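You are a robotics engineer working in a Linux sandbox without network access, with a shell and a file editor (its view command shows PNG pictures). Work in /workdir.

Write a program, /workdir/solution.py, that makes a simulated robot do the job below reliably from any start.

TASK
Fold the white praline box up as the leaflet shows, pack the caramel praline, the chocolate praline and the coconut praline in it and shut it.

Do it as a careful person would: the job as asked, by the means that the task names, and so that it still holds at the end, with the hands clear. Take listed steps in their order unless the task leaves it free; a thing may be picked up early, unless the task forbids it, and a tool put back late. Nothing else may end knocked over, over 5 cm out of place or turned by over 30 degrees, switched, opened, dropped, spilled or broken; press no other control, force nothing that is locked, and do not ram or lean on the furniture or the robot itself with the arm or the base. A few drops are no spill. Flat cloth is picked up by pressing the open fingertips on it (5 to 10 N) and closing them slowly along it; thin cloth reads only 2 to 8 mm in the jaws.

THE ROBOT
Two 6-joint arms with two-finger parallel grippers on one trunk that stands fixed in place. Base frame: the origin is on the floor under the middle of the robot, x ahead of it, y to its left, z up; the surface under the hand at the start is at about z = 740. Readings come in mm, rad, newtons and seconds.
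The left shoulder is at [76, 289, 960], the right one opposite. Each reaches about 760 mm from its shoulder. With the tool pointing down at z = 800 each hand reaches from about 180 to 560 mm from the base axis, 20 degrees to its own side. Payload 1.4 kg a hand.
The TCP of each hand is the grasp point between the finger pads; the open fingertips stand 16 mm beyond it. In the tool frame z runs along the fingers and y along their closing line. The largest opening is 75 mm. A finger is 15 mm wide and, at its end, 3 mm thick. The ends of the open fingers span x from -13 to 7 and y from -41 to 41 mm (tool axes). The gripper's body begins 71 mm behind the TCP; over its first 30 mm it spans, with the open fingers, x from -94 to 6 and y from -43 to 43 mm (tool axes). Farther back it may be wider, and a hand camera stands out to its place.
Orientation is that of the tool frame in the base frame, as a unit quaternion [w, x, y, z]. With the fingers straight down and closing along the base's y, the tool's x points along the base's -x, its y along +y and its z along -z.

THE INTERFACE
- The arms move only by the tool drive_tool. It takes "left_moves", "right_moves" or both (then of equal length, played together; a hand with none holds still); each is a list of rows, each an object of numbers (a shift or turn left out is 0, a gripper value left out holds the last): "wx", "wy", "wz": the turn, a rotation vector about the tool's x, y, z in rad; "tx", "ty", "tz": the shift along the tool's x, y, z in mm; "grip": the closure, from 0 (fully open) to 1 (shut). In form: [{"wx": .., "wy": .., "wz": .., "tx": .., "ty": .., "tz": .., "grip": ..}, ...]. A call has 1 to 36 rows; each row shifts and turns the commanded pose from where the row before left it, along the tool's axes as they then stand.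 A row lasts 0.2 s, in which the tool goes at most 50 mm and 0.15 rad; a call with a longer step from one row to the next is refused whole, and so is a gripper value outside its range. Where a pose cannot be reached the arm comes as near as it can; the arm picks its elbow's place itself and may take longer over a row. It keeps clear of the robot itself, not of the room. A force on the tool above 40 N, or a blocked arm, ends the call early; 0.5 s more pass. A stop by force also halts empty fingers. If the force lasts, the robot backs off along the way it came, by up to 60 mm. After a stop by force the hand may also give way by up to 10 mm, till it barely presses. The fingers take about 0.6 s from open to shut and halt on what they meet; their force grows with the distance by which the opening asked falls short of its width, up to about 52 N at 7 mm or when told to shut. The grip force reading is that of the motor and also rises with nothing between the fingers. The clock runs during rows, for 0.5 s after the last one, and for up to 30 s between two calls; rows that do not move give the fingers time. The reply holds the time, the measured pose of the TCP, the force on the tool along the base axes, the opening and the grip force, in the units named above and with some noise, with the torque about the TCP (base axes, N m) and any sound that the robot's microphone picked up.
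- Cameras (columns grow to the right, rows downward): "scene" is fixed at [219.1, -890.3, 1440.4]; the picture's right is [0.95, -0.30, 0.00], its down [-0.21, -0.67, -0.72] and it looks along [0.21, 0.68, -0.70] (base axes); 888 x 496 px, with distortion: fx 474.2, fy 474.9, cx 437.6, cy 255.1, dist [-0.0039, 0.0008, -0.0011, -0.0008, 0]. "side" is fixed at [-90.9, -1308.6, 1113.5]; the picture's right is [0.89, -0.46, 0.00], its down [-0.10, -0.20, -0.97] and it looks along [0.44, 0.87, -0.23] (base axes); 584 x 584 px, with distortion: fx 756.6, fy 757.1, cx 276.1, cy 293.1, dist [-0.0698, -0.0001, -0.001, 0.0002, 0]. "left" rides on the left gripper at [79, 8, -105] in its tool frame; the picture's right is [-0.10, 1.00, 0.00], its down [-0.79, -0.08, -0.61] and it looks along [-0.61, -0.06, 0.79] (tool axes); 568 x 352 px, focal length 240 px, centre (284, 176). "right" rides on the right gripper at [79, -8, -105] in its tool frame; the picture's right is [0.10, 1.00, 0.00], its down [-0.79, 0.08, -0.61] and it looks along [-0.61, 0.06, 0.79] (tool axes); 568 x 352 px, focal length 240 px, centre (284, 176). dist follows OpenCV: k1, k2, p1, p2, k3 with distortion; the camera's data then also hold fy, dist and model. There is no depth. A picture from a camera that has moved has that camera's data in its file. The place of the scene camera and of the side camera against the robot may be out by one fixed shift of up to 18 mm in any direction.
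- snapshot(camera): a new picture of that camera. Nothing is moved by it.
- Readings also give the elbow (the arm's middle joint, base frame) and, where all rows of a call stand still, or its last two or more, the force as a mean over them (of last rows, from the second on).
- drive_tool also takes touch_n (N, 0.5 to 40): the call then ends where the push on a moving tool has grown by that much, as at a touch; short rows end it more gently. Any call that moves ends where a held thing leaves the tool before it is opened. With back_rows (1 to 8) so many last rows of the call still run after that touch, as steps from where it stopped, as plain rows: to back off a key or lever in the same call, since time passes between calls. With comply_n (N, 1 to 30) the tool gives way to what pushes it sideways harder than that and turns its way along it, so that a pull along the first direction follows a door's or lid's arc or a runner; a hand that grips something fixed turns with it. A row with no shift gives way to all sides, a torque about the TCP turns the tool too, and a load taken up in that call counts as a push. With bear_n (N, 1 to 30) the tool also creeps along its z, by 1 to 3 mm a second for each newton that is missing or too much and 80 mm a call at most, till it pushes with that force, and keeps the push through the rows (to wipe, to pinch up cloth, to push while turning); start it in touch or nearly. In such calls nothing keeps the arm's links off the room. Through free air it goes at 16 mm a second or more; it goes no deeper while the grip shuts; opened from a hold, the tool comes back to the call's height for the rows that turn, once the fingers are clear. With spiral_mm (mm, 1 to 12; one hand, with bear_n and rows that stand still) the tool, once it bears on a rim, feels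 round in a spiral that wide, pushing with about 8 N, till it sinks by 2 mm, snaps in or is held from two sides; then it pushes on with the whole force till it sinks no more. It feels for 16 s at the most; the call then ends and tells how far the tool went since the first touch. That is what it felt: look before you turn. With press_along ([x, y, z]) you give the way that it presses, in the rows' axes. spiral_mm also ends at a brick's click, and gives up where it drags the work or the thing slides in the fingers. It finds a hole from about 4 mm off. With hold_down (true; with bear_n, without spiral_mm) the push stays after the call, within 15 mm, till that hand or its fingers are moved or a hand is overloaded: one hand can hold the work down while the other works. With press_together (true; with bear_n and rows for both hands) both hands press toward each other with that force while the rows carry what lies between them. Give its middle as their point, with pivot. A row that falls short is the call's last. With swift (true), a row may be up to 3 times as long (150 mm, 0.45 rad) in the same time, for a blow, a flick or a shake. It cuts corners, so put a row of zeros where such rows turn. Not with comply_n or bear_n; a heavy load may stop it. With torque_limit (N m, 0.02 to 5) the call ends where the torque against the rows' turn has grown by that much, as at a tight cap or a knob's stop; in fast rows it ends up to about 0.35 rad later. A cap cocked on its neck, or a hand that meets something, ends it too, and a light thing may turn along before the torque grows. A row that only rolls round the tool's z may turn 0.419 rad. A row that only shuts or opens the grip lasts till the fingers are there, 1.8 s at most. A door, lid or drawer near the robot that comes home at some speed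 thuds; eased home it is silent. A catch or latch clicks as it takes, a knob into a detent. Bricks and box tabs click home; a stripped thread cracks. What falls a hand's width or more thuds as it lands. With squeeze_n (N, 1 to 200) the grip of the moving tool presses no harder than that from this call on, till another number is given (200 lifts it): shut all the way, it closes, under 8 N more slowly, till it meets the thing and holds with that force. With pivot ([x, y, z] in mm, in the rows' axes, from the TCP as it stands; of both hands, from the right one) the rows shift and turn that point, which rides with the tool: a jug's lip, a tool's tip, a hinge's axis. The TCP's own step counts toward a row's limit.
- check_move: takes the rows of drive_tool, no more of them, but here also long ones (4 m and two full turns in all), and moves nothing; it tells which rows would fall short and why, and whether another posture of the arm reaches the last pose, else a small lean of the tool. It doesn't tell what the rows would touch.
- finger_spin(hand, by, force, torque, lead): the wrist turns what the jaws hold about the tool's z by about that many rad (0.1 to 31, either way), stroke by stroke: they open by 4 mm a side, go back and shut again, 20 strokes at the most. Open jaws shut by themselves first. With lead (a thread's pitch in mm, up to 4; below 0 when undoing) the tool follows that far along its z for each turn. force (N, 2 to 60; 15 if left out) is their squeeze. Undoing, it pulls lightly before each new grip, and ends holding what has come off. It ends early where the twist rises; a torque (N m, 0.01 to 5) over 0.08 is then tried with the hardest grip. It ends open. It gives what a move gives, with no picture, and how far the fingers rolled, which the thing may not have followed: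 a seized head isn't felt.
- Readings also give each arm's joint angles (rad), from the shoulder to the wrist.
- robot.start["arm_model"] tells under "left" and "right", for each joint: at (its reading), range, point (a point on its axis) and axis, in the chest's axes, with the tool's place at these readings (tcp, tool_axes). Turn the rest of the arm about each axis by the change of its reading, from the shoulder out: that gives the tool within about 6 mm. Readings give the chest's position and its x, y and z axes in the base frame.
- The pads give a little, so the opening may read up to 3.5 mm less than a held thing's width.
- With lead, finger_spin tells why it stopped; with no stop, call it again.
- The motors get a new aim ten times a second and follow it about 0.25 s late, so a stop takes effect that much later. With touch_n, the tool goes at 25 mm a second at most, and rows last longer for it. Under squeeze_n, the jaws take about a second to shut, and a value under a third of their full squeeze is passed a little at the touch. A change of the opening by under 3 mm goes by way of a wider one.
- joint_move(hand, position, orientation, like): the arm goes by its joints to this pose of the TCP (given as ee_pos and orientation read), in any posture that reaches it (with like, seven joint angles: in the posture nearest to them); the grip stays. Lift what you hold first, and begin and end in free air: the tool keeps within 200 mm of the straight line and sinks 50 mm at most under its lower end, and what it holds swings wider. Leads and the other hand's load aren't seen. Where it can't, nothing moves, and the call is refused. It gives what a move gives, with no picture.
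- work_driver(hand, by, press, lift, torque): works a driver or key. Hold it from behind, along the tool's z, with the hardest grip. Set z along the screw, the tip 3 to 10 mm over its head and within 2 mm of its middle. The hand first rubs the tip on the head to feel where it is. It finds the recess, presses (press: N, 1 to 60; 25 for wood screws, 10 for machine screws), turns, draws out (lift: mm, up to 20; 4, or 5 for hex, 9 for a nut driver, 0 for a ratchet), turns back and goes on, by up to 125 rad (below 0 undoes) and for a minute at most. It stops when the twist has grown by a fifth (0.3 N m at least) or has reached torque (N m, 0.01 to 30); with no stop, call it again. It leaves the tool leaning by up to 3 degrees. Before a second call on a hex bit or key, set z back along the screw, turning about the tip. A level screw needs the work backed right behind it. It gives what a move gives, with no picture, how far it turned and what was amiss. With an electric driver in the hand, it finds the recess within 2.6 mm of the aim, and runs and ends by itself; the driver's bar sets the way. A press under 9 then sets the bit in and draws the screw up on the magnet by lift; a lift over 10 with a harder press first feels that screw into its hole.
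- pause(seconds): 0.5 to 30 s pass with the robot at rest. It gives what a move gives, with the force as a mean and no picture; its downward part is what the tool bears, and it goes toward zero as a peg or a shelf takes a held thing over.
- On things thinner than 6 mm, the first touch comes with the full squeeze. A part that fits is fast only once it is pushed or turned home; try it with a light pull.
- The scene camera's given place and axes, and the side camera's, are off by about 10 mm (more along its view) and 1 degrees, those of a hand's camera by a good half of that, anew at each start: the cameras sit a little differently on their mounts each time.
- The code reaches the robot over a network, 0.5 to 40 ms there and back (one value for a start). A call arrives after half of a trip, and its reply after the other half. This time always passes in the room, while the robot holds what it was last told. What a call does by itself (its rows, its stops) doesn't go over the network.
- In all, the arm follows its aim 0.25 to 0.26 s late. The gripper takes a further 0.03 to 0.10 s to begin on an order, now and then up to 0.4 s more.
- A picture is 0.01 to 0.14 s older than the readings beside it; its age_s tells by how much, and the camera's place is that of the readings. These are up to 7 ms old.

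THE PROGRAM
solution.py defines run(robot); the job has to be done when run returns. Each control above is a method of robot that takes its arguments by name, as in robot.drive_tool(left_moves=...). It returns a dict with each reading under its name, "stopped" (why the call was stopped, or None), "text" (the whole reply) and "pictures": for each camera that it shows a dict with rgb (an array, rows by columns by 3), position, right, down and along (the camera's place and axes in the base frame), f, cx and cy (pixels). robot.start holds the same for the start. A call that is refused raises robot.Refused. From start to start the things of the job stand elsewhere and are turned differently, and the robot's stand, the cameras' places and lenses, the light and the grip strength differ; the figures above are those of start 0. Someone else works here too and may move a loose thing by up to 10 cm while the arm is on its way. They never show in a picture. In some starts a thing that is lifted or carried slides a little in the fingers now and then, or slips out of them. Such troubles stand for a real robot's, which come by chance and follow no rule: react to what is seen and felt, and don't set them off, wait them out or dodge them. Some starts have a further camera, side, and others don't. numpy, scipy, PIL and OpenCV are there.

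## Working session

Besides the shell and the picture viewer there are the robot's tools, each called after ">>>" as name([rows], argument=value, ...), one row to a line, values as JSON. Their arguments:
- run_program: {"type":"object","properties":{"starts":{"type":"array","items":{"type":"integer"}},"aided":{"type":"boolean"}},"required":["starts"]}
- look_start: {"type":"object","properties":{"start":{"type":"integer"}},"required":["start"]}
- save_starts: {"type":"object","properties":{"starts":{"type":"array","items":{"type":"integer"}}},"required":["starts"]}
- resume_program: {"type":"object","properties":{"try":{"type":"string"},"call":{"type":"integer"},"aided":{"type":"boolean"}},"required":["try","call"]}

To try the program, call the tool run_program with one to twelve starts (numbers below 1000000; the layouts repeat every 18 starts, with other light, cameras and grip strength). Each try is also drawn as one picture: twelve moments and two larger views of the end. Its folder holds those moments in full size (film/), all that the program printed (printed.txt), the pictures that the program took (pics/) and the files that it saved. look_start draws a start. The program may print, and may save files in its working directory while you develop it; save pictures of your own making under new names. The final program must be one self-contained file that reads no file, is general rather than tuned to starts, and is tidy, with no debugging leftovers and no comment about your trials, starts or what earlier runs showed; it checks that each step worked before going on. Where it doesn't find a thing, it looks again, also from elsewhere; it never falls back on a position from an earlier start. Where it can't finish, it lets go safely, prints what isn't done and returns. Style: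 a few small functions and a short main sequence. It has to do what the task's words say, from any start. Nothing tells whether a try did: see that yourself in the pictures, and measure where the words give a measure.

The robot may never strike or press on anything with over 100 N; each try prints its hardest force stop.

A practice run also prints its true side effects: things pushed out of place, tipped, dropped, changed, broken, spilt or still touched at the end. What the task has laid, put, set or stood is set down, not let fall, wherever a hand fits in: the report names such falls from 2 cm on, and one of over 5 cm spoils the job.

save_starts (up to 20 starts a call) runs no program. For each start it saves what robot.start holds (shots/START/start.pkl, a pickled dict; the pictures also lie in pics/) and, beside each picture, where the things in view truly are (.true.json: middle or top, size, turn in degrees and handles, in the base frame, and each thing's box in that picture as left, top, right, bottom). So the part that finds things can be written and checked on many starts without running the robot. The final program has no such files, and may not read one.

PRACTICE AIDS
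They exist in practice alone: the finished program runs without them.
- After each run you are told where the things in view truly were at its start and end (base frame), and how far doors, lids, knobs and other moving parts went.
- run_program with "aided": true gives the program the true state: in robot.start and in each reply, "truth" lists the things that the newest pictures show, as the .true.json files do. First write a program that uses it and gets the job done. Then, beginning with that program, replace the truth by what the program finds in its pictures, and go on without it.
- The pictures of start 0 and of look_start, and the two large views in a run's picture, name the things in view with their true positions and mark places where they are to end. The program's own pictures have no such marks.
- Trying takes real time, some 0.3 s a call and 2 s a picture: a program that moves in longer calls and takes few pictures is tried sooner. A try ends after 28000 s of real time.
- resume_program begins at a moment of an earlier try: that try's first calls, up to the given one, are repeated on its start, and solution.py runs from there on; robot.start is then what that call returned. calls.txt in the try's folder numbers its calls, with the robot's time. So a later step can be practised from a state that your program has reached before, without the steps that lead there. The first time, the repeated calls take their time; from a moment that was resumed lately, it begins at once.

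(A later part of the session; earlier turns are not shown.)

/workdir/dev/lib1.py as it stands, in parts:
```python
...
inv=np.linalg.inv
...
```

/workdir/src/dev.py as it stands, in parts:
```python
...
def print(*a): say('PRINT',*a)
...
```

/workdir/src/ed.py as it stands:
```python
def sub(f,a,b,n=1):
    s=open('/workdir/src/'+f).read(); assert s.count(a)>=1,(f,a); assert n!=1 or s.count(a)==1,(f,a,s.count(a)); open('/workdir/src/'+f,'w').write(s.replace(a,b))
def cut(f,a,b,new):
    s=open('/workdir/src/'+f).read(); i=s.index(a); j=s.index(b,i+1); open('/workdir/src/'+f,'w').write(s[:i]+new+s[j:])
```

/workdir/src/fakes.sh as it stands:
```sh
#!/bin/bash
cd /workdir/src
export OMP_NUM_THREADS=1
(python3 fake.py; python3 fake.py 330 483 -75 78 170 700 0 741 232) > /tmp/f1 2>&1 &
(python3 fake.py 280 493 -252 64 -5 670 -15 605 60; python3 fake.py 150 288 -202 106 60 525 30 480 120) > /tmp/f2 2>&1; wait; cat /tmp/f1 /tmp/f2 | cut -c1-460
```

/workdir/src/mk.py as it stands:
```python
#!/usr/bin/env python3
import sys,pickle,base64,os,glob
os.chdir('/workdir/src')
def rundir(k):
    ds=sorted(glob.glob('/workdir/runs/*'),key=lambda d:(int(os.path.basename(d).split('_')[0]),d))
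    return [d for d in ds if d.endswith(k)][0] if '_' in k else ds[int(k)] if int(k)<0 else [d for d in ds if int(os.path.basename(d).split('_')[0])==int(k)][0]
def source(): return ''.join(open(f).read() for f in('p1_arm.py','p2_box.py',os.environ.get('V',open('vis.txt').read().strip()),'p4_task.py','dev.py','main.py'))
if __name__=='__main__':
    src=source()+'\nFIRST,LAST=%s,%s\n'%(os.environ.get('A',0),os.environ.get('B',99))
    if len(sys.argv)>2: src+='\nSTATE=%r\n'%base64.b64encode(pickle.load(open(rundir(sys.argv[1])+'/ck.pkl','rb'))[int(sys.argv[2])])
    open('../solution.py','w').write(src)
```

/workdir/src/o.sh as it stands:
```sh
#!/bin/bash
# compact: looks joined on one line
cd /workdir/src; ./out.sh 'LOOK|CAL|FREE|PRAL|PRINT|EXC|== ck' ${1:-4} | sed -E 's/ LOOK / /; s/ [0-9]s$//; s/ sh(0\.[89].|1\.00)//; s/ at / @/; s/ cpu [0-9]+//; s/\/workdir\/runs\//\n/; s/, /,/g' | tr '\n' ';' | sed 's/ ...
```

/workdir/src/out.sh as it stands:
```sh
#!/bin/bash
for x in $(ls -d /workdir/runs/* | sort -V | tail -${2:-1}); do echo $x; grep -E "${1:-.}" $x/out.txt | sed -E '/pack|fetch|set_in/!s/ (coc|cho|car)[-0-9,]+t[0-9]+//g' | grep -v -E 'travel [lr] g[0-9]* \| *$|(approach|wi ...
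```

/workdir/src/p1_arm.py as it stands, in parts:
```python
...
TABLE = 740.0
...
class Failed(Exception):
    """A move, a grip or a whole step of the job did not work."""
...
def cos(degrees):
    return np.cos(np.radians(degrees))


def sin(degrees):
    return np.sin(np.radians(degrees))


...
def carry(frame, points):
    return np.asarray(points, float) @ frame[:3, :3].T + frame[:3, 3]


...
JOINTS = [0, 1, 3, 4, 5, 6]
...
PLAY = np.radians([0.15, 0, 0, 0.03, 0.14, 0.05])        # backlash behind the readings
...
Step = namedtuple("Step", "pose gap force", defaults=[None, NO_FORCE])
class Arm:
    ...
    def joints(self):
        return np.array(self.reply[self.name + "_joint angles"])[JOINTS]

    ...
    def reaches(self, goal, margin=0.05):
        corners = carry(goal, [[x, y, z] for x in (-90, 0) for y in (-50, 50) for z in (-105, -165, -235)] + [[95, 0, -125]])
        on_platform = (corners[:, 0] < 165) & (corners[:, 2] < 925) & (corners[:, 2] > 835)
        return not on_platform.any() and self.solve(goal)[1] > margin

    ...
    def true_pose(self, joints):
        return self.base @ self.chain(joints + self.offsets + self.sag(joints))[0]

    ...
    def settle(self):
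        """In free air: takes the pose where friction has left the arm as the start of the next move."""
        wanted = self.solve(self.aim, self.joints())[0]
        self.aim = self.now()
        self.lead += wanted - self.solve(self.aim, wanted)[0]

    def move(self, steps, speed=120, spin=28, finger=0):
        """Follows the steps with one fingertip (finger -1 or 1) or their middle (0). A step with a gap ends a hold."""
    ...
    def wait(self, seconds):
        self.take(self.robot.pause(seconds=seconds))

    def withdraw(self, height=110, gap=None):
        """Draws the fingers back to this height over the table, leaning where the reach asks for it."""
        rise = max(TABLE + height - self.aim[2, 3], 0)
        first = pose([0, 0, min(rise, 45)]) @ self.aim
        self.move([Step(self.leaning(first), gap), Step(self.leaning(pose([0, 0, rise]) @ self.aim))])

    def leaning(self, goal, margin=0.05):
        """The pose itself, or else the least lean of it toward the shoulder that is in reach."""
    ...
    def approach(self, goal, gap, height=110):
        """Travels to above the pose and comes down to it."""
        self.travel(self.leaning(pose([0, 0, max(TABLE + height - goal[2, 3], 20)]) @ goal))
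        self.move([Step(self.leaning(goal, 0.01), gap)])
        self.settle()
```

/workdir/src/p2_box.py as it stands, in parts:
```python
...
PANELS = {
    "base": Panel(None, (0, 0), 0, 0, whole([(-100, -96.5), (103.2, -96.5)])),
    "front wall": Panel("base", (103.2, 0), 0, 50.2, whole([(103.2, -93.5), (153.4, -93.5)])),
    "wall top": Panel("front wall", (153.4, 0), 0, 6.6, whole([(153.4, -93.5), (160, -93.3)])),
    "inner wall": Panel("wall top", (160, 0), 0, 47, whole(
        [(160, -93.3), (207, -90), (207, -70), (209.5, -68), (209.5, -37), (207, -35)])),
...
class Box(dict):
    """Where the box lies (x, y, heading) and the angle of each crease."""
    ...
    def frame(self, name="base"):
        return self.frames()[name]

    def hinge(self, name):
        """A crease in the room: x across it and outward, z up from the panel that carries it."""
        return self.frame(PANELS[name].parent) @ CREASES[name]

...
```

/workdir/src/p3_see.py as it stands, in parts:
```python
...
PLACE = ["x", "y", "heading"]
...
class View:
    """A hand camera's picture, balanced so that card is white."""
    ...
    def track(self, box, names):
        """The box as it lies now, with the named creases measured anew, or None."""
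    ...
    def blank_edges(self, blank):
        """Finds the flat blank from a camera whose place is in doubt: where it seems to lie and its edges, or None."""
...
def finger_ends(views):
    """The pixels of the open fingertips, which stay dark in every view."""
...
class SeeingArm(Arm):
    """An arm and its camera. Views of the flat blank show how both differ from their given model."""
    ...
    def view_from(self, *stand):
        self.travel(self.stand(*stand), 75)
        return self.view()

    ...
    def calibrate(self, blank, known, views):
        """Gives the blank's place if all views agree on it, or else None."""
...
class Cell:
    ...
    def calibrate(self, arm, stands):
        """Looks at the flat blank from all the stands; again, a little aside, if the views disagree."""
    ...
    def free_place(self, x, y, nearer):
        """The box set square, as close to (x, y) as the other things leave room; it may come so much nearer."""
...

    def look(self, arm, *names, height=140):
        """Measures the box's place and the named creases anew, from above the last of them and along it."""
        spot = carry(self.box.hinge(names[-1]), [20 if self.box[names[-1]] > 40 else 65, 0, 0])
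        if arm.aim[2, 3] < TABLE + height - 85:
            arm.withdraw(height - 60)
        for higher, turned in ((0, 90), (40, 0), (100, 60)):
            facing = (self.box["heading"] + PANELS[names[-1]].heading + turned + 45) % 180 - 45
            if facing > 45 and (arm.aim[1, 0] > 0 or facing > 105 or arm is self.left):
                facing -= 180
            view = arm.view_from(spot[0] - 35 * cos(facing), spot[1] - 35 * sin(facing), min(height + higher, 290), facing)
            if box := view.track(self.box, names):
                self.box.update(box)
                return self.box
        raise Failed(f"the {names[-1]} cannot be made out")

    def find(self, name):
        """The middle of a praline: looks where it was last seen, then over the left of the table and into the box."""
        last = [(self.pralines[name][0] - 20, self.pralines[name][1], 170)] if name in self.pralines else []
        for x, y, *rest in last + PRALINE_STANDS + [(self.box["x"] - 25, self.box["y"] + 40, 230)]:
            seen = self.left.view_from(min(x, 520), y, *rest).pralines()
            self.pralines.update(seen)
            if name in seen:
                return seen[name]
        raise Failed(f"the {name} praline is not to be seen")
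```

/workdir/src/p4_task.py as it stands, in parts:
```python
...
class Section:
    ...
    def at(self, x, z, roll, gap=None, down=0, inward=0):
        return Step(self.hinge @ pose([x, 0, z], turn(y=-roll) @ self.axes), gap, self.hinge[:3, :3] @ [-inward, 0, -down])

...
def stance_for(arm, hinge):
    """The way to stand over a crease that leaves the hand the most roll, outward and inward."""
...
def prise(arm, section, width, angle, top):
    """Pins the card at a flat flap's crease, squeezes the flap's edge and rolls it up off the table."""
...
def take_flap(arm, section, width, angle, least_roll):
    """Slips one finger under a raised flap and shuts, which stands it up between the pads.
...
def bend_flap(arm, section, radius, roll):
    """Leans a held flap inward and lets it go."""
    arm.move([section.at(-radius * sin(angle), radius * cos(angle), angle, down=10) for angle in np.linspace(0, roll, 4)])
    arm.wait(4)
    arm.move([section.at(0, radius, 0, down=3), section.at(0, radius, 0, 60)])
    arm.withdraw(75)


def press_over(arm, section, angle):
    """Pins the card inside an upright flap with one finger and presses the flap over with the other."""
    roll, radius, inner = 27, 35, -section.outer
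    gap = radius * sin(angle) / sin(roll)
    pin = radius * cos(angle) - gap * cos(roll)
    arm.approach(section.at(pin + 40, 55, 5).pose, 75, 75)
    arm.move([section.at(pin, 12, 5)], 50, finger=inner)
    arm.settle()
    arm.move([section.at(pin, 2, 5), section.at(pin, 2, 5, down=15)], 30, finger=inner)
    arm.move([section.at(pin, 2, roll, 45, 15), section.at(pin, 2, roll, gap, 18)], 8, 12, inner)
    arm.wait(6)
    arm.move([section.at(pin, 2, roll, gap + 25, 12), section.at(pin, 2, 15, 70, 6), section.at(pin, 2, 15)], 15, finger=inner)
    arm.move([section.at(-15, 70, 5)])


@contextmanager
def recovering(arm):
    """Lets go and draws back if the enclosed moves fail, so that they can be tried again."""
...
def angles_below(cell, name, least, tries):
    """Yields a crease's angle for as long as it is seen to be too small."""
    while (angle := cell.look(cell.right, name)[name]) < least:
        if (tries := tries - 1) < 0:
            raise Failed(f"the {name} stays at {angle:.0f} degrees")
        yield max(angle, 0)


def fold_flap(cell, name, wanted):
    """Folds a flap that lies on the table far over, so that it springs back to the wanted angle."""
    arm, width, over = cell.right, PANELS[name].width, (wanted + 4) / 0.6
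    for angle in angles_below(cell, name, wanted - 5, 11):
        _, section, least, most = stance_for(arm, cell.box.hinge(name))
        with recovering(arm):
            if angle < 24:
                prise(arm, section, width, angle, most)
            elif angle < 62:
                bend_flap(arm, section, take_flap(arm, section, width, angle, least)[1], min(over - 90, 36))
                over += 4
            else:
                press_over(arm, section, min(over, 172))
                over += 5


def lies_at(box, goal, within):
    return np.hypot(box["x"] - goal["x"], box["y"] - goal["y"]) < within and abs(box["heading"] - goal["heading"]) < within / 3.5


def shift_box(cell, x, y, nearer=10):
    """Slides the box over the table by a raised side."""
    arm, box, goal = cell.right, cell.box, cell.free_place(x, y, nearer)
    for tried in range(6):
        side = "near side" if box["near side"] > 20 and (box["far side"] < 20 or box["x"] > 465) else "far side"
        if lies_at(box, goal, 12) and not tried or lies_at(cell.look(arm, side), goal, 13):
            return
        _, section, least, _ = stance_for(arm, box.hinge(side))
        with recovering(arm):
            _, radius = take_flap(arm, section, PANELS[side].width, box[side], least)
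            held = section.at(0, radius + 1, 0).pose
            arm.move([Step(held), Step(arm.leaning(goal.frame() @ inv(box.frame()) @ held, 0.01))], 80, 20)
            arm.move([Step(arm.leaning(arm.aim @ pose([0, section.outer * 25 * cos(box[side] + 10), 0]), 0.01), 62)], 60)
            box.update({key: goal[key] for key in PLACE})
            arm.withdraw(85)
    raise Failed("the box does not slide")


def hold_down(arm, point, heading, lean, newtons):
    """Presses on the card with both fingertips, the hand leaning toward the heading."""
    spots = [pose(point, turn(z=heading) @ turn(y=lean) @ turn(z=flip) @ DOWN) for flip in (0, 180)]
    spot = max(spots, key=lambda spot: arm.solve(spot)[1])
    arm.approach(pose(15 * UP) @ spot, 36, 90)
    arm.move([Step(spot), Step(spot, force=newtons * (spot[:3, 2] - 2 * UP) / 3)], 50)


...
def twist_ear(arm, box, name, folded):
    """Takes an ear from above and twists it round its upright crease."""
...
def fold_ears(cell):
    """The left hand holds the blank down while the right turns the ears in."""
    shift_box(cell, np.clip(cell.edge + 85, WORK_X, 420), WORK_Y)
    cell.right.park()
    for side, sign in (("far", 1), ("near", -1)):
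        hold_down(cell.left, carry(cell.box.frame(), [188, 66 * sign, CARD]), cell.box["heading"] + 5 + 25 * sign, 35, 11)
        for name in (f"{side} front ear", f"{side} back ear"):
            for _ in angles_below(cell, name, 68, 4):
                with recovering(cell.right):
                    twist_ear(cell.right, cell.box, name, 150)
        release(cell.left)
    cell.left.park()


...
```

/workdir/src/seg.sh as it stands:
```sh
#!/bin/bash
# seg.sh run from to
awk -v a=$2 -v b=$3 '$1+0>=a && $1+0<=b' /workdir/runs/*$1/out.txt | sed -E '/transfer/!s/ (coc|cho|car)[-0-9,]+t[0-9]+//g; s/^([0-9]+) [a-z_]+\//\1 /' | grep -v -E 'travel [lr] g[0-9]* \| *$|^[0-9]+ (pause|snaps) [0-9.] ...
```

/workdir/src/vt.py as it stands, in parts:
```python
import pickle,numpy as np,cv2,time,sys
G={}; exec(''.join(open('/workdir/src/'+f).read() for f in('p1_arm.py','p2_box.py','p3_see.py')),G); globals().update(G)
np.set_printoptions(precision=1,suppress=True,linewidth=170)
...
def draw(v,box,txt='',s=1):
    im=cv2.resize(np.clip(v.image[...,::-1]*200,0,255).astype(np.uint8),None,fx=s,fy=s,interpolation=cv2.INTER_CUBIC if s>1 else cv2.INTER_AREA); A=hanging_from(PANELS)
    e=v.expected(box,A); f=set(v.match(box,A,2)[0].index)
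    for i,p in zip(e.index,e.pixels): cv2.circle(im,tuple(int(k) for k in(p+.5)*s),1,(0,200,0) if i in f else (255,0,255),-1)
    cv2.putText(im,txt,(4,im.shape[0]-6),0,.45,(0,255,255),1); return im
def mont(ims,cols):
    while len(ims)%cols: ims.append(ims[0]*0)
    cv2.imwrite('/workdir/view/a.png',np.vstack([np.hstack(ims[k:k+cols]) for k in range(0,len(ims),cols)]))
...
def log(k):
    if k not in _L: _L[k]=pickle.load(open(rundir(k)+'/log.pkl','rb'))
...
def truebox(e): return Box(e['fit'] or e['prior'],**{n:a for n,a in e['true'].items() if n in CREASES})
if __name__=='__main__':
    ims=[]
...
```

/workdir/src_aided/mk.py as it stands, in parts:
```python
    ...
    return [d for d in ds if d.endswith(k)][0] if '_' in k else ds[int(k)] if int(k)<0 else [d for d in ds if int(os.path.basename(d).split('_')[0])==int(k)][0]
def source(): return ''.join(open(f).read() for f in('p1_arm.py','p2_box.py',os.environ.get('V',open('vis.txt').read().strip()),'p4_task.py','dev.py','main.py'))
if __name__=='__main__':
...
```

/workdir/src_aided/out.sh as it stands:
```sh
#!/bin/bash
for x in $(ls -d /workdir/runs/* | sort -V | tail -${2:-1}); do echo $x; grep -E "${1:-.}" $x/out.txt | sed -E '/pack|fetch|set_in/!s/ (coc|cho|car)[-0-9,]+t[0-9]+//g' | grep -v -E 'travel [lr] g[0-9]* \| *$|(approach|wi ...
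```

```bash
cd /workdir/src; python3 - <<'E'
from ed import *
f='p4_task.py'
cut(f,'def press_over','@contextmanager','''def press_over(arm, section, width, angle, fold):
    """Pins the card inside an upright flap with one finger and presses the flap over with the other."""
    def pressing(fold, radius):
        x, z = radius * cos(fold) - pin, radius * sin(fold)
        roll = np.degrees(np.arctan2(z, x))
        return section.at(pin, 2, roll, np.hypot(x, z), min(7.2 / sin(roll), 19))

    pin, inner = max(-1.14 * width, width * cos(angle) - 70), -section.outer
    top = next((roll for roll in range(36, 24, -3) if arm.reaches(section.at(pin + 18, 8, roll + 4).pose)), 24)
    arm.approach(section.at(pin + 43, 55, 0).pose, 75, 75)
    arm.move([section.at(pin + 5, 36, 0), section.at(pin, 12, 0)], 50, finger=inner)
    arm.settle()
    arm.move([section.at(pin, 2, 0), section.at(pin, 2, 2, down=14)], 30, finger=inner)
    steps = [pressing(*place) for place in zip(np.linspace(90 + top, fold, 4), np.linspace(1, 0.94, 4) * -pin * sin(top))]
    arm.move(steps, 10, 12, inner)
    arm.wait(6)
    arm.move([section.at(pin, 2, 25, 50, 12), section.at(pin, 2, 10, 72, 6), section.at(pin, 2, 10)], 15, finger=inner)
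    arm.move([section.at(-15, 70, 3)])


''')
sub(f,'''    arm, width, over = cell.right, PANELS[name].width, (wanted + 4) / 0.6
''','''    arm, width, over = cell.right, PANELS[name].width, (wanted + 4) / 0.6
''')
cut(f,'''            if angle < 24:
                prise''','def lies_at','''            if angle < 24:
                prise(arm, section, width, angle, most)
            elif angle < 62:
                bend_flap(arm, section, take_flap(arm, section, width, angle, least)[1], min(over - 90, most, 36))
                cell.box[name], over = min(wanted, 72), over + 4 * (wanted < 72)
            else:
                press_over(arm, section, width, angle, min(over, 172))
                cell.box[name], over = wanted, over + 4


''')
sub(f,'angles_below(cell, name, wanted - 5, 11)','angles_below(cell, name, wanted - 5, 14)')
cut(f,'def shift_box','def hold_down','''def shift_box(cell, x, y, nearer=10):
    """Slides the box over the table by a raised side. A side that springs back pushes the box off the fingers."""
    arm, box, goal = cell.right, cell.box, cell.free_place(x, y, nearer)
    for tried in range(6):
        side = "near side" if box["near side"] > 20 and (box["far side"] < 20 or box["x"] > 465) else "far side"
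        if lies_at(box, goal, 12) and not tried or lies_at(cell.look(arm, side), goal, 11 + 2 * tried):
            return
        _, section, least, _ = stance_for(arm, box.hinge(side))
        with recovering(arm):
            _, radius = take_flap(arm, section, PANELS[side].width, box[side], least)
            held, beyond = (section.at(out, radius + 1, 0).pose for out in (0, 25 * cos(np.clip(box[side], 46, 90))))
            arm.move([Step(held), Step(arm.leaning(goal.frame() @ inv(box.frame()) @ beyond, 0.01))], 80, 20)
            arm.move([Step(arm.aim, 44)], 60)
            box.update({key: goal[key] for key in PLACE})
            arm.withdraw(85)
    raise Failed("the box does not slide")


''')
sub(f,'''                    twist_ear(cell.right, cell.box, name, 150)
''','''                    twist_ear(cell.right, cell.box, name, 150)
                    cell.box[name] = 87
''')
f='p3_see.py'
cut(f,'    def look(self','    def find(self','''    def look(self, arm, *names, height=140):
        """Measures the box's place and the named creases anew, looking along the last of them."""
        hinge, (best, other) = self.box.hinge(names[-1]), (-85, 65) if self.box[names[-1]] > 55 else (65, -85)
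        if arm.aim[2, 3] < TABLE + height - 85:
            arm.withdraw(height - 60)
        for out, higher, turned in ((best, 0, 90), (other, 20, 90), (0, 50, 0), (best, 100, 60)):
            facing = (self.box["heading"] + PANELS[names[-1]].heading + turned + 45) % 180 - 45
            if facing > 45 and (arm.aim[1, 0] > 0 or facing > 105 or arm is self.left):
                facing -= 180
            x, y, _ = carry(hinge, [out, 0, 0])
            view = arm.view_from(x - 35 * cos(facing), y - 35 * sin(facing), min(height + higher, 290), facing)
            if box := view.track(self.box, names):
                self.box.update(box)
                return self.box
        raise Failed(f"the {names[-1]} cannot be made out")

''')
E
./mk.py; time ./fakes.sh | cut -c1-300
```

```text
== ck 583 end t=937 cpu 12
clearance [(24, ['twist_ear', 'move'], [-94.0, 55.0, -120.0], [100.0, 22.0, -105.0], [[310.0, -0.0, 719.0], [464.0, -79.0, 773.0]]), (45, ['roll_over', 'follow'], [-74.0, -55.0, -90.0], [-94.0, -55.0, -90.0], [[358.0, -41.0, 760.0], [366.0, -185.0, 718.0]]), (48, ['tuck_in', 'move'], [0.0, -25.0, 0.
== ck 641 end t=1006 cpu 24
clearance [(25, ['twist_ear', 'move'], [-94.0, 55.0, -120.0], [100.0, 22.0, -105.0], [[329.0, -1.0, 718.0], [481.0, -73.0, 774.0]]), (45, ['roll_over', 'follow'], [-74.0, -55.0, -90.0], [-94.0, -55.0, -90.0], [[368.0, -41.0, 760.0], [376.0, -184.0, 716.0]]), (48, ['tuck_in', 'move'], [0.0, -25.0, 0.
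== ck 583 end t=933 cpu 14
clearance [(19, ['twist_ear', 'move'], [-94.0, 55.0, -120.0], [100.0, -22.0, -105.0], [[324.0, -43.0, 714.0], [476.0, -114.0, 772.0]]), (45, ['roll_over', 'follow'], [-54.0, -55.0, -90.0], [100.0, -22.0, -105.0], [[365.0, -156.0, 761.0], [374.0, -305.0, 708.0]]), (50, ['tuck_in', 'move'], [0.0, -25.
== ck 628 end t=987 cpu 11
clearance [(25, ['twist_ear', 'move'], [-94.0, -55.0, -120.0], [-94.0, -55.0, -90.0], [[410.0, -4.0, 712.0], [296.0, -58.0, 768.0]]), (45, ['roll_over', 'follow'], [-74.0, -55.0, -90.0], [100.0, 22.0, -105.0], [[298.0, -81.0, 760.0], [346.0, -233.0, 712.0]]), (52, ['tuck_in', 'move'], [-45.0, -40.0,
real	0m36.822s
user	1m1.137s
sys	0m0.448s
```

>>> run_program(starts=[0,2,4,6], aided=true)

```text
start 0: the program ran to its end; ended at 501 s after 278 calls; force stops 0; side effects: none; picture: runs/067_start0/film.png
truly, at the start (base frame, mm): white praline box middle [493.0, -252.0, 741.0], turned 154.0 degrees; caramel praline middle [463.0, 53.0, 758.0], turned -160.0 degrees; white praline box inside top [493.0, -253.0, 743.0], turned 154.0 degrees; chocolate praline middle [436.0, 128.0, 758.0], turned -120.0 degrees; coconut praline middle [408.0, 203.0, 758.0], turned -80.0 degrees; praline board middle [436.0, 128.0, 745.0], turned 20.0 degrees; white praline box right front ear middle [440.0, -84.0, 741.0], turned to -0.0 degrees (shut 90.0, open 0.0); white praline box right side middle [384.0, -199.0, 741.0], turned to 0.0 degrees (shut 90.0, open 0.0); white praline box right back ear middle [329.0, -313.0, 741.0], turned to 0.0 degrees (shut 90.0, open 0.0); white praline box inner wall middle [573.0, -87.0, 741.0], turned to 0.0 degrees (shut 90.0, open 0.0); white praline box wall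 top middle [561.0, -112.0, 741.0], turned to -0.0 degrees (shut 90.0, open 0.0); white praline box front wall middle [549.0, -138.0, 741.0], turned to -0.0 degrees (shut 90.0, open 0.0); white praline box back wall middle [438.0, -366.0, 741.0], turned to -0.0 degrees (shut 90.0, open 0.0); white praline box right lid wing middle [283.0, -430.0, 741.0], turned to 0.0 degrees (shut 90.0, open 0.0); white praline box lid middle [385.0, -475.0, 741.0], turned to 0.0 degrees (shut 90.0, open 0.0); white praline box left side middle [603.0, -305.0, 741.0], turned to 0.0 degrees (shut 90.0, open 0.0)
truly, at the end (base frame, mm): white praline box middle [2.0, -395.0, 66.0], turned -49.0 degrees; caramel praline middle [463.0, 53.0, 758.0], turned -160.0 degrees; chocolate praline middle [436.0, 128.0, 758.0], turned -120.0 degrees; coconut praline middle [408.0, 203.0, 758.0], turned -80.0 degrees; praline board middle [436.0, 128.0, 745.0], turned 20.0 degrees; red napkin middle [701.0, 260.0, 753.0], its own corners [[769.0, 244.0, 741.0], [776.0, 324.0, 751.0], [600.0, 239.0, 741.0], [708.0, 161.0, 742.0]], 35% lying open
truly, parts that move: white praline box right front ear turns from 90 (shut) to 0 (open) degrees: -0 at the start, -0 to -0 on the way, -0 at the end; white praline box right side turns from 90 (shut) to 0 (open) degrees: 0 at the start, 0 to 87.5 on the way, 43.2 at the end; white praline box right back ear turns from 90 (shut) to 0 (open) degrees: 0 at the start, 0 to 0.1 on the way, 0 at the end; white praline box inner wall turns from 90 (shut) to 0 (open) degrees: 0 at the start, 0 to 0 on the way, -0 at the end; white praline box wall top turns from 90 (shut) to 0 (open) degrees: -0 at the start, -0 to -0 on the way, -0 at the end; white praline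 box front wall turns from 90 (shut) to 0 (open) degrees: -0 at the start, -0 to 0.5 on the way, 0.2 at the end; white praline box back wall turns from 90 (shut) to 0 (open) degrees: -0 at the start, -0 to 0.2 on the way, -0 at the end; white praline box right lid wing turns from 90 (shut) to 0 (open) degrees: 0 at the start, 0 to 0 on the way, 0 at the end

start 2: the program ran to its end; ended at 463 s after 264 calls; force stops 1, the hardest at 40 N; side effects: none; picture: runs/067_start2/film.png
truly, at the start (base frame, mm): white praline box middle [312.0, -199.0, 741.0], turned 152.0 degrees; caramel praline middle [481.0, 121.0, 758.0], turned -88.0 degrees; white praline box inside top [312.0, -200.0, 743.0], turned 152.0 degrees; chocolate praline middle [401.0, 118.0, 758.0], turned -48.0 degrees; coconut praline middle [321.0, 115.0, 758.0], turned -8.0 degrees; praline board middle [401.0, 118.0, 745.0], turned 92.0 degrees; white praline box right front ear middle [265.0, -29.0, 741.0], turned to -0.0 degrees (shut 90.0, open 0.0); white praline box inner wall middle [398.0, -37.0, 741.0], turned to 0.0 degrees (shut 90.0, open 0.0); white praline box wall top middle [385.0, -62.0, 741.0], turned to -0.0 degrees (shut 90.0, open 0.0); white praline box front wall middle [372.0, -87.0, 741.0], turned to -0.0 degrees (shut 90.0, open 0.0); white praline box right side middle [205.0, -141.0, 741.0], turned to 0.0 degrees (shut 90.0, open 0.0); white praline box left side middle [420.0, -256.0, 741.0], turned to 0.0 degrees (shut 90.0, open 0.0); white praline box back wall middle [253.0, -310.0, 741.0], turned to -0.0 degrees (shut 90.0, open 0.0); white praline box left front ear middle [480.0, -143.0, 741.0], turned to -0.0 degrees (shut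 90.0, open 0.0); white praline box left back ear middle [360.0, -367.0, 741.0], turned to 0.0 degrees (shut 90.0, open 0.0); red napkin middle [551.0, 310.0, 753.0], its own corners [[619.0, 294.0, 741.0], [626.0, 374.0, 751.0], [450.0, 289.0, 741.0], [558.0, 210.0, 742.0]], 35% lying open
truly, at the end (base frame, mm): white praline box middle [167.0, -258.0, 742.0], turned -166.0 degrees; caramel praline middle [481.0, 121.0, 758.0], turned -88.0 degrees; chocolate praline middle [401.0, 118.0, 758.0], turned -48.0 degrees; coconut praline middle [321.0, 115.0, 758.0], turned -8.0 degrees; white praline box left side middle [265.0, -234.0, 766.0], turned to 80.8 degrees (shut 90.0, open 0.0); white praline box left front ear middle [234.0, -110.0, 766.0], turned to -1.1 degrees (shut 90.0, open 0.0); white praline box front wall middle [136.0, -135.0, 742.0], turned to 0.0 degrees (shut 90.0, open 0.0); white praline box wall top middle [130.0, -108.0, 742.0], turned to -0.0 degrees (shut 90.0, open 0.0); white praline box inner wall middle [123.0, -81.0, 742.0], turned to 0.0 degrees (shut 90.0, open 0.0); white praline box right side middle [49.0, -288.0, 742.0], turned to 0.4 degrees (shut 90.0, open 0.0); white praline box left back ear middle [296.0, -356.0, 766.0], turned to -1.2 degrees (shut 90.0, open 0.0); white praline box back wall middle [198.0, -381.0, 742.0], turned to -0.0 degrees (shut 90.0, open 0.0); white praline box right front ear middle [18.0, -164.0, 742.0], turned to 0.1 degrees (shut 90.0, open 0.0); white praline box right back ear middle [80.0, -410.0, 742.0], turned to 0.5 degrees (shut 90.0, open 0.0); red napkin middle [551.0, 310.0, 753.0], its own corners [[619.0, 294.0, 741.0], [626.0, 374.0, 751.0], [450.0, 289.0, 741.0], [558.0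, 210.0, 742.0]], 35% lying open; praline board middle [401.0, 118.0, 745.0], turned 92.0 degrees
truly, parts that move: white praline box right front ear turns from 90 (shut) to 0 (open) degrees: -0 at the start, -0 to 0.3 on the way, 0.1 at the end; white praline box inner wall turns from 90 (shut) to 0 (open) degrees: 0 at the start, 0 to 0 on the way, 0 at the end; white praline box wall top turns from 90 (shut) to 0 (open) degrees: -0 at the start, -0.1 to -0 on the way, -0 at the end; white praline box front wall turns from 90 (shut) to 0 (open) degrees: -0 at the start, -0 to 0.3 on the way, 0 at the end; white praline box right side turns from 90 (shut) to 0 (open) degrees: 0 at the start, 0 to 0.4 on the way, 0.4 at the end; white praline box left side turns from 90 (shut) to 0 (open) degrees: 0 at the start, 0 to 135.3 on the way, 80.8 at the end; white praline box back wall turns from 90 (shut) to 0 (open) degrees: -0 at the start, -0.3 to 0.2 on the way, -0 at the end; white praline box left front ear turns from 90 (shut) to 0 (open) degrees: -0 at the start, -3.4 to 0.2 on the way, -1.1 at the end

start 4: the program ran to its end; ended at 424 s after 236 calls; force stops 0; side effects: none; picture: runs/067_start4/film.png
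truly, at the start (base frame, mm): white praline box middle [483.0, -75.0, 741.0], turned 168.0 degrees; caramel praline middle [741.0, 232.0, 758.0], turned -86.0 degrees; white praline box inside top [483.0, -76.0, 743.0], turned 168.0 degrees; chocolate praline middle [662.0, 227.0, 758.0], turned -46.0 degrees; coconut praline middle [582.0, 222.0, 758.0], turned -6.0 degrees; white praline box right side middle [364.0, -49.0, 741.0], turned to 0.0 degrees (shut 90.0, open 0.0); white praline box right back ear middle [338.0, -172.0, 741.0], turned to 0.0 degrees (shut 90.0, open 0.0); white praline box right front ear middle [391.0, 76.0, 741.0], turned to -0.0 degrees (shut 90.0, open 0.0); white praline box inner wall middle [522.0, 104.0, 741.0], turned to 0.0 degrees (shut 90.0, open 0.0); white praline box wall top middle [516.0, 77.0, 741.0], turned to -0.0 degrees (shut 90.0, open 0.0); white praline box back wall middle [456.0, -198.0, 741.0], turned to -0.0 degrees (shut 90.0, open 0.0); white praline box front wall middle [510.0, 49.0, 741.0], turned to -0.0 degrees (shut 90.0, open 0.0); white praline box right lid wing middle [321.0, -297.0, 741.0], turned to 0.0 degrees (shut 90.0, open 0.0); white praline box lid middle [431.0, -317.0, 741.0], turned to -0.0 degrees (shut 90.0, open 0.0); praline board middle [662.0, 227.0, 745.0], turned 94.0 degrees; white praline box left side middle [602.0, -100.0, 741.0], turned to 0.0 degrees (shut 90.0, open 0.0)
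truly, at the end (base frame, mm): white praline box middle [239.0, -137.0, 67.0], turned -28.0 degrees; caramel praline middle [741.0, 232.0, 758.0], turned -86.0 degrees; white praline box inside top [237.0, -139.0, 66.0], turned -28.0 degrees; chocolate praline middle [662.0, 227.0, 758.0], turned -46.0 degrees; coconut praline middle [582.0, 222.0, 758.0], turned -6.0 degrees; praline board middle [662.0, 227.0, 745.0], turned 94.0 degrees
truly, parts that move: white praline box right side turns from 90 (shut) to 0 (open) degrees: 0 at the start, 0 to 87.3 on the way, 44.8 at the end; white praline box right back ear turns from 90 (shut) to 0 (open) degrees: 0 at the start, 0 to 0.1 on the way, 0.1 at the end; white praline box right front ear turns from 90 (shut) to 0 (open) degrees: -0 at the start, -0 to -0 on the way, -0 at the end; white praline box inner wall turns from 90 (shut) to 0 (open) degrees: 0 at the start, 0 to 0 on the way, -0 at the end; white praline box wall top turns from 90 (shut) to 0 (open) degrees: -0 at the start, -0 to -0 on the way, -0 at the end; white praline box back wall turns from 90 (shut) to 0 (open) degrees: -0 at the start, -0 to 0.2 on the way, -0 at the end; white praline box front wall turns from 90 (shut) to 0 (open) degrees: -0 at the start, -0 to 0.5 on the way, 0.1 at the end; white praline box right lid wing turns from 90 (shut) to 0 (open) degrees: 0 at the start, 0 to 0.1 on the way, 0.1 at the end

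start 6: the program ran to its end; ended at 471 s after 269 calls; force stops 0; side effects: none; picture: runs/067_start6/film.png
truly, at the start (base frame, mm): white praline box middle [424.0, -199.0, 741.0], turned 153.0 degrees; caramel praline middle [424.0, 173.0, 758.0], turned -51.0 degrees; white praline box inside top [423.0, -200.0, 743.0], turned 153.0 degrees; chocolate praline middle [362.0, 123.0, 758.0], turned -11.0 degrees; coconut praline middle [300.0, 72.0, 758.0], turned 29.0 degrees; praline board middle [362.0, 123.0, 745.0], turned 129.0 degrees; white praline box right side middle [316.0, -143.0, 741.0], turned to 0.0 degrees (shut 90.0, open 0.0); white praline box right back ear middle [258.0, -255.0, 741.0], turned to 0.0 degrees (shut 90.0, open 0.0); white praline box right front ear middle [375.0, -30.0, 741.0], turned to -0.0 degrees (shut 90.0, open 0.0); white praline box back wall middle [365.0, -311.0, 741.0], turned to -0.0 degrees (shut 90.0, open 0.0); white praline box front wall middle [482.0, -86.0, 741.0], turned to -0.0 degrees (shut 90.0, open 0.0); white praline box wall top middle [495.0, -61.0, 741.0], turned to -0.0 degrees (shut 90.0, open 0.0); white praline box right lid wing middle [209.0, -371.0, 741.0], turned to 0.0 degrees (shut 90.0, open 0.0); white praline box inner wall middle [508.0, -36.0, 741.0], turned to 0.0 degrees (shut 90.0, open 0.0); white praline box left side middle [532.0, -255.0, 741.0], turned to 0.0 degrees (shut 90.0, open 0.0); white praline box lid middle [310.0, -419.0, 741.0], turned to -0.0 degrees (shut 90.0, open 0.0)
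truly, at the end (base frame, mm): white praline box middle [313.0, -215.0, 741.0], turned -176.0 degrees; caramel praline middle [424.0, 173.0, 758.0], turned -51.0 degrees; white praline box inside top [313.0, -216.0, 743.0], turned -176.0 degrees; chocolate praline middle [362.0, 123.0, 758.0], turned -11.0 degrees; coconut praline middle [300.0, 72.0, 758.0], turned 29.0 degrees; white praline box left side middle [413.0, -208.0, 766.0], turned to 81.0 degrees (shut 90.0, open 0.0); white praline box left back ear middle [422.0, -334.0, 766.0], turned to -1.2 degrees (shut 90.0, open 0.0); white praline box back wall middle [321.0, -341.0, 741.0], turned to 0.0 degrees (shut 90.0, open 0.0); white praline box right side middle [199.0, -222.0, 759.0], turned to 43.3 degrees (shut 90.0, open 0.0); white praline box right back ear middle [207.0, -348.0, 759.0], turned to 0.0 degrees (shut 90.0, open 0.0); white praline box left front ear middle [406.0, -81.0, 766.0], turned to -1.2 degrees (shut 90.0, open 0.0); white praline box front wall middle [305.0, -88.0, 742.0], turned to 0.3 degrees (shut 90.0, open 0.0); white praline box wall top middle [303.0, -60.0, 742.0], turned to -0.1 degrees (shut 90.0, open 0.0); white praline box right front ear middle [190.0, -95.0, 759.0], turned to -0.0 degrees (shut 90.0, open 0.0); white praline box lid middle [329.0, -462.0, 741.0], turned to -0.0 degrees (shut 90.0, open 0.0); white praline box inner wall middle [301.0, -32.0, 742.0], turned to -0.0 degrees (shut 90.0, open 0.0)
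truly, parts that move: white praline box right side turns from 90 (shut) to 0 (open) degrees: 0 at the start, 0 to 86.9 on the way, 43.3 at the end; white praline box right back ear turns from 90 (shut) to 0 (open) degrees: 0 at the start, 0 to 0 on the way, 0 at the end; white praline box right front ear turns from 90 (shut) to 0 (open) degrees: -0 at the start, -0 to -0 on the way, -0 at the end; white praline box back wall turns from 90 (shut) to 0 (open) degrees: -0 at the start, -0 to 0.1 on the way, 0 at the end; white praline box front wall turns from 90 (shut) to 0 (open) degrees: -0 at the start, -0 to 0.4 on the way, 0.3 at the end; white praline box wall top turns from 90 (shut) to 0 (open) degrees: -0 at the start, -0.1 to -0 on the way, -0.1 at the end; white praline box right lid wing turns from 90 (shut) to 0 (open) degrees: 0 at the start, 0 to 0.2 on the way, 0.1 at the end; white praline box inner wall turns from 90 (shut) to 0 (open) degrees: 0 at the start, 0 to 0 on the way, -0 at the end
```

```bash
cd /workdir/src; ./o.sh | sed -E 's/CAL right[^;]*;//g; s/ @[-0-9,]+//g'
```

```text
;067_start0;== ck 31 stage 0 done t=25;34 NS-1(0);44 NS15(15);54 NS25(24);FREE 395,-200,70 edge 276.0 -> 395,-220;57 NS24(24);69 NS45(45);CAL left True [-6.8,2.3,8.6,-0.6,-0.1,-0.1,0.9,-1.4,-0.8,0.0,3.7,-2.6,-3.3,-5.1,-4.8,1.1,-0.3,-0.0] [0.87,0.94,0.89,0.93,0.92,0.92,0.93];== ck 92 calibrated t=120;95 FS2(0);105 FS2(0);115 FS3(1);125 FS21(19);135 FS33(33);148 FS71(71);159 FS79(80);170 FS80(80);181 FS81(80);192 FS81(80);203 FS81(80);214 FS81(80);225 FS81(81);236 FS81(81);247 ('far side',) NONE;250 FS110(70?) sh0.46;== ck 250 far side t=466;FREE 400,-200,10 edge 276.0 -> 400,-220;253 ('far side',) NONE;256 ('far side',) NONE;259 ('far side',) NONE;262 FS125(70?) sh0.60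;PRINT Trying again: the right arm: out of reach;269 ('far side',) NONE;272 ('far side',) NONE;275 ('far side',) NONE;278 ('far side',) NONE;EXC <run_path>.Failed: the far side cannot be made out ['run:1295','main:1302','fold_sides:929','shift_box:870','look:703'];== ck 278 end t=501
067_start2;== ck 31 stage 0 done t=25;34 FS-1(0);44 FS-2(0);54 FS19(19);64 FS32(32);FREE 395,-200,70 edge 150.0 -> 380,-200;67 FS32(32);79 FS45(45);CAL left True [1.2,-0.3,4.5,-0.9,-0.4,0.3,-0.5,-0.2,-1.0,2.7,-1.4,0.1,18.1,3.8,-4.8,0.8,-0.9,0.0] [0.94,0.94,0.91,0.97,0.74,0.6,0.94];== ck 102 calibrated t=142;105 FS44(45);118 FS69(73);129 FS80(79);140 FS81(80);151 FS81(81);162 FS82(81);173 FS82(81);184 FS82(81);195 FS81(81);206 FS81(81);217 FS81(81);228 FS80(81);PRINT Trying again: the right arm: stopped in row 17 (right hand): the force on the tool passed its limit N (the readings are from after the stop); the commanded pose is now the measured one;239 FS80(81);PRINT Trying again: the right arm: out of reach;250 ('far side',) NONE;253 FS64(81);PRINT Trying again: the right arm: out of reach;264 FS81(81);EXC <run_path>.Failed: the far side stays degrees ['run:1295','main:1302','fold_sides:927','fold_flap:848','angles_below:841'];== ck 264 end t=463
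067_start4;== ck 31 stage 0 done t=25;34 NS-2(0);44 NS16(15);54 NS26(25);FREE 395,-200,70 edge 320.0 -> 395,-200;57 NS25(25);69 NS47(46);CAL left True [-0.9,0.5,-2.5,0.1,-0.8,0.6,1.3,-1.7,-0.3,-0.3,0.8,3.3,7.8,0.7,-3.0,1.5,-0.5,-0.0] [0.95,0.94,0.87,0.98,0.92,0.75,0.94];== ck 92 calibrated t=120;95 FS2(1);105 FS19(19);115 FS32(32);128 FS72(72);139 FS79(80);150 FS79(80);161 FS79(80);172 FS80(81);183 FS81(81);194 FS81(81);205 FS81(81);216 FS81(81);227 ('far side',) NONE;230 ('far side',) NONE;233 ('far side',) NONE;236 ('far side',) NONE;EXC <run_path>.Failed: the far side cannot be made out ['run:1295','main:1302','fold_sides:927','fold_flap:848','angles_below:839','look:703'];== ck 236 end t=424
067_start6;== ck 31 stage 0 done t=24;34 NS-0(0);44 NS19(17);54 NS32(32);FREE 395,-200,70 edge 236.0 -> 395,-220;57 NS33(32);69 NS45(45);CAL left False [-1.7,1.3,38.9,3.5,-0.6,3.8,-1.2,-0.8,0.1,-3.3,-1.0,4.8,-21.4,14.6,-2.0,-0.3,-3.1,0.0] None;CAL left True [12.1,-6.4,1.2,0.1,-0.3,-0.5,1.0,-0.7,0.0,-2.3,1.0,3.9,2.1,-2.4,2.1,1.0,-0.8,-0.0] [0.95,0.92,0.96,0.97,0.84,0.88,0.94];== ck 113 calibrated t=136;116 FS2(0);126 FS2(0);136 FS20(19);146 FS31(31);159 FS72(72);170 FS79(80);181 FS79(80);192 FS79(80);203 FS80(81);214 FS81(81);225 FS81(81);236 FS81(81);247 FS82(81);258 FS81(81) sh0.75;269 FS81(81) sh0.75;EXC <run_path>.Failed: the far side stays degrees ['run:1295','main:1302','fold_sides:927','fold_flap:848','angles_below:841'];== ck 269 end t=471;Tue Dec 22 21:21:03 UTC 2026;
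```

```bash
cd /workdir; grep -n "fold_flap(" src_aided/*.py; grep -h -o -E "(NS|FS)[0-9]+" runs/05[0-9]_start13/out.txt | tr '\n' ' ' | cut -c1-600; cd src; ./seg.sh 067_start6 159 170; ./seg.sh 067_start0 95 115; H=0.75 python3 vt.py 2 1 067_start2:253:n 067_start6:170:f
```

```text
src_aided/main.py:19:    stages=[lambda:(park(L),slide_blank(cell,405,-190)),lambda:fold_flap(cell,'far side',93),lambda:fold_flap(cell,'near side',93),
src_aided/main.py:22:      lambda:(fold_flap(cell,'far wing',95),ck(),fold_flap(cell,'near wing',95),ck(),fold_flap(cell,'tuck flap',56)),
src_aided/main_seq.py:5:    fold_flap(cell,'far side',88,-20); ck()
src_aided/main_seq.py:6:    fold_flap(cell,'near side',86,20); ck()
src_aided/p4_task.py:97:def fold_flap(cell, name, wanted):
NS88 FS89 FS88 FS89 NS88 FS88 FS89 
159 LOOK FS72(72) at 3,-6,-1 sh0.99 1s
161 approach r e -2,3,-2 F 0,-2,2 g75 | 
162 press_ove r e 5,2,0 F 0,1,3 g75 | 
163 press_ove r e -2,3,-2 F 0,-6,14 g75 | 
164 press_ove r e -5,-12,0 F 0,2,17 g28 | 405,-217 FS135 FF-2 FB-2
166 press_ove r e 0,-4,2 F 0,3,3 g72 | 402,-217 FS80 FF-1 FB-1
167 press_ove r e 1,0,-1 F 0,-3,-2 g72 | 
170 LOOK FS79(80) at 5,-6,-1 sh0.99 1s
95 LOOK FS2(0) at 1,2,0 sh0.93 0s
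97 approach r e 0,2,-1 F 0,0,2 g70 | 
98 prise r e -2,-2,-1 F 0,4,22 g53 | 407,-223
99 shut r e -1,-5,-1 F -1,2,22 g45/14 | 408,-223
100 prise r e -3,9,-16 F -1,1,12 g0/22 | 411,-224 NS44
101 prise r e 0,1,2 F 0,10,-1 g64 | 407,-224
103 travel r e 3,2,-3 F 0,1,0 g75 | 
105 LOOK FS2(0) at 1,3,0 sh0.92 0s
107 approach r e 1,0,0 F 0,0,2 g70 | 
108 prise r e -3,-3,0 F -1,2,22 g53 | 409,-224
109 shut r e -2,-6,-1 F -1,4,22 g47/14 | 410,-224
110 prise r e -4,12,-17 F 2,3,11 g0/34 | 413,-225 FS1
111 prise r e 1,1,2 F 0,11,0 g63 | 407,-224 h89
113 travel r e 1,0,2 F -1,8,-1 g75 | 
115 LOOK FS3(1) at 2,3,-1 sh0.93 0s
```

```bash
cd /workdir; for d in $(ls -d runs/0[2-5]*_start13); do s=$(grep -h -o -E "(NS|FS)[0-9]+" $d/out.txt 2>/dev/null| uniq | tr '\n' ' ' | cut -c1-230); [ -n "$s" ] && echo ${d:5:3} $s; done | tail -22; sed -n 75,115p src_aided/p4_task.py
```

```text
027 FS6
028 FS14
029 FS46 FS18 FS65 FS32 FS80 FS146 FS150 FS92 FS89 NS44 NS14 NS59 NS25 NS26 NS71 NS36 FS88 NS63 NS129 NS130 NS85 NS77 NS78 NS131 NS87 NS78
030 FS113 FS128 FS89 NS94 NS97 NS78 FS116 FS115 FS125 FS90 FS89 NS91 NS93 NS78
031 FS90 FS89 FS90 FS89
033 NS89 NS90 NS78 NS89 NS90 NS78 FS82 FS81 FS80 FS78 FS77
034 FS90
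035 FS90 FS91 FS90 NS80 NS81 NS84 NS82 NS78
036 NS79 NS80 NS81 NS82 NS83 NS85 NS86 NS78 FS89
037 NS79 NS80 NS81 NS82 NS84 NS85 NS78
038 NS92 NS91 NS78
039 NS90 NS91 NS92 NS90
041 NS90 NS92 FS91 FS90 NS78
042 NS90 NS92 FS89 NS78
043 NS89 FS89 FS90 NS90 NS89 NS77
044 NS89 FS89 NS90 FS90 NS89 NS78
045 NS89 FS89
046 FS90
047 NS90 FS90 NS89
049 NS91 FS91 NS90
052 NS88 FS89 FS88
059 FS89 NS88 FS88 FS89
    """Leans a held flap inward and lets it go."""
    arm.move([section.at(-radius * sin(angle), radius * cos(angle), angle, down=10) for angle in np.linspace(0, roll, 4)])
    arm.wait(4)
    arm.move([section.at(0, radius, 0, down=3), section.at(0, radius, 0, 60)])
    arm.withdraw(75)


def press_over(arm, section, angle):
    """Pins the card inside an upright flap with one finger and presses the flap over with the other."""
    roll, radius, inner = 27, 35, -section.outer
    gap = radius * sin(angle) / sin(roll)
    pin = radius * cos(angle) - gap * cos(roll)
    arm.approach(section.at(pin + 40, 55, 5).pose, 75, 75)
    arm.move([section.at(pin, 12, 5)], 50, finger=inner)
    arm.settle()
    arm.move([section.at(pin, 2, 5), section.at(pin, 2, 5, down=15)], 30, finger=inner)
    arm.move([section.at(pin, 2, roll, 45, 15), section.at(pin, 2, roll, gap, 18)], 8, 12, inner)
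    arm.wait(6)
    arm.move([section.at(pin, 2, roll, gap + 25, 12), section.at(pin, 2, 15, 70, 6), section.at(pin, 2, 15)], 15, finger=inner)
    arm.move([section.at(-15, 70, 5)])


def fold_flap(cell, name, wanted):
    """Folds a flap that lies on the table far over, so that it springs back to the wanted angle."""
    arm, width, over = cell.right, PANELS[name].width, (wanted + 4) / 0.6
    for _ in range(10):
        cell.look(arm)
        angle = cell.box[name]
        if angle > wanted - 4:
            return
        section, least, most = section_for(arm, cell.box.hinge(name))
        try:
            if angle < 24:
                prise(arm, section, width, angle, most)
            elif angle < 67:
                bend_flap(arm, section, take_flap(arm, section, width, angle, least)[1], min(over - 90, 36))
            else:
                press_over(arm, section, min(over, 172))
                over += 5
        except Stopped:
            arm.withdraw(75, min(arm.gap + 15, 75))
```

```bash
cd /workdir/src; cat >> vt.py <<'E'
def calviews(k,h,first=0,count=None):
    L=log(k)
    class R: start=L[0]['r']
    a=SeeingArm(R,h); V=[]; q0=a.joints(); prev=q0; box=None; seen=None
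    for i,e in enumerate(L[1:],1):
        if e.get('fit'): seen=e['fit']
        if e['name']=='joint_move' and e.get('h')==h: q=np.array(e['r'][h+'_joint angles'])[JOINTS]; slack=PLAY*np.tanh((q-prev)/0.03)
        if h+'_joint angles' in e['r']: prev=np.array(e['r'][h+'_joint angles'])[JOINTS]
        if e['name']=='snapshot' and 'camera' not in e and h in e['r']['pictures']:
            V.append(View(e['r']['pictures'][h],prev-slack,a.true_pose(prev-slack)@a.mount)); box=box or seen
    return a,V[first:first+(count or (7 if h=='left' else 10))],box and Box(box)
E
python3 - <<'E'
s=open('vt.py').read(); i=s.index("if __name__"); j=s.index("def calviews"); open('vt.py','w').write(s[:i]+s[j:]+s[i:j])
E
cat > t1.py <<'E'
from vt import *
a,V,b=calviews('067_start6','left')
print([ (s:=v.blank_edges(b)) and (np.array([s[0][k]-b[k] for k in PLACE]),len(s[1].index)) for v in V[:4]])
ims=[draw(v,b,'',.5) for v in V[:4]]
a,V,b=calviews('067_start2','left'); print([ (s:=v.blank_edges(b)) and (np.array([s[0][k]-b[k] for k in PLACE]),len(s[1].index)) for v in V[:4]]); b=a.calibrate(b,True,V)
mont(ims+[draw(v,b,'',.5) for v in V],4)
E
python3 t1.py
```

```text
[(array([-28.4,  33.2,  -3. ]), 330), (array([-28.4,   9.2,  -3. ]), 232), (array([-36.4,   5.2,  -3. ]), 300), (array([-32.4,   9.2,  -3. ]), 303)]
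[(array([ -2., -13.,   0.]), 333), (array([-10., -13.,   0.]), 207), (array([-14.,  -5.,   0.]), 316), (array([-10., -13.,   0.]), 310)]
```

View /workdir/view/a.png

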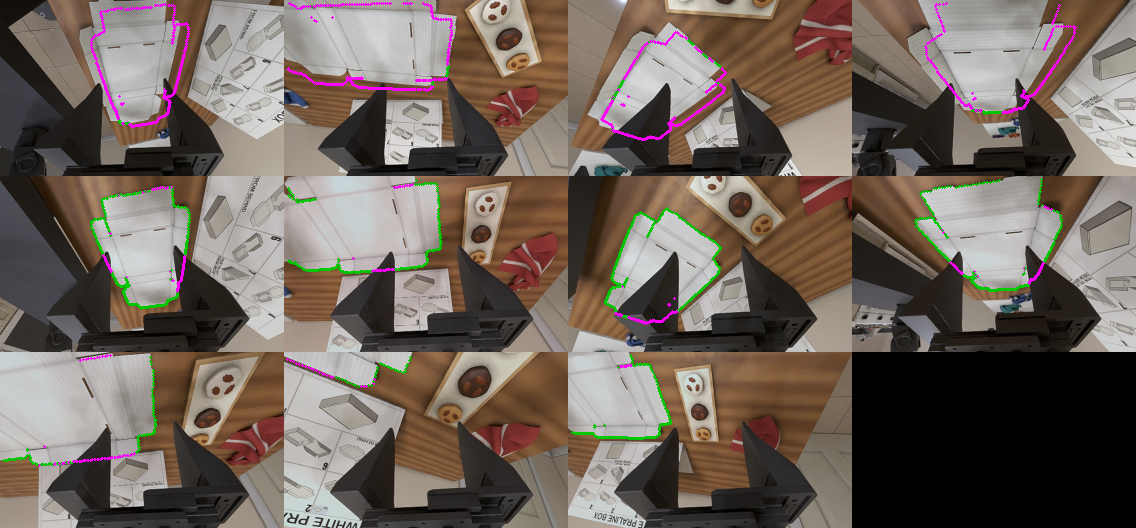

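```bash
cd /workdir/src; cat > t1.py <<'E'
from vt import *
ims=[]
for k,h,f in[('067_start6','left',0),('067_start6','left',7),('067_start0','left',0),('067_start2','left',0),('067_start6','right',0),('067_start0','right',0)]:
    a,V,b=calviews(k,h,f); E=finger_ends(V); print(k,h,E.ravel())
    B=np.max([v.image[120:185,190:380,2] for v in V],0); im=cv2.cvtColor(cv2.resize(np.uint8(np.clip(B*230,0,255)),None,fx=2,fy=2),cv2.COLOR_GRAY2BGR)
    for e in E: cv2.circle(im,tuple(int(x) for x in(e+.5-[190,120])*2),2,(0,0,255),-1)
    ims.append(im)
mont(ims,3)
E
python3 t1.py
```

```text
067_start6 left [197.  167.2 378.1 139.1]
067_start6 left [196.9 167.2 329.3 157.6]
067_start0 left [226.5 148.5 368.4 136.9]
067_start2 left [213.2 152.1 350.2 139.9]
067_start6 right [222.4 137.4 349.9 149.9]
067_start0 right [216.9 142.5 342.2 153.6]
```

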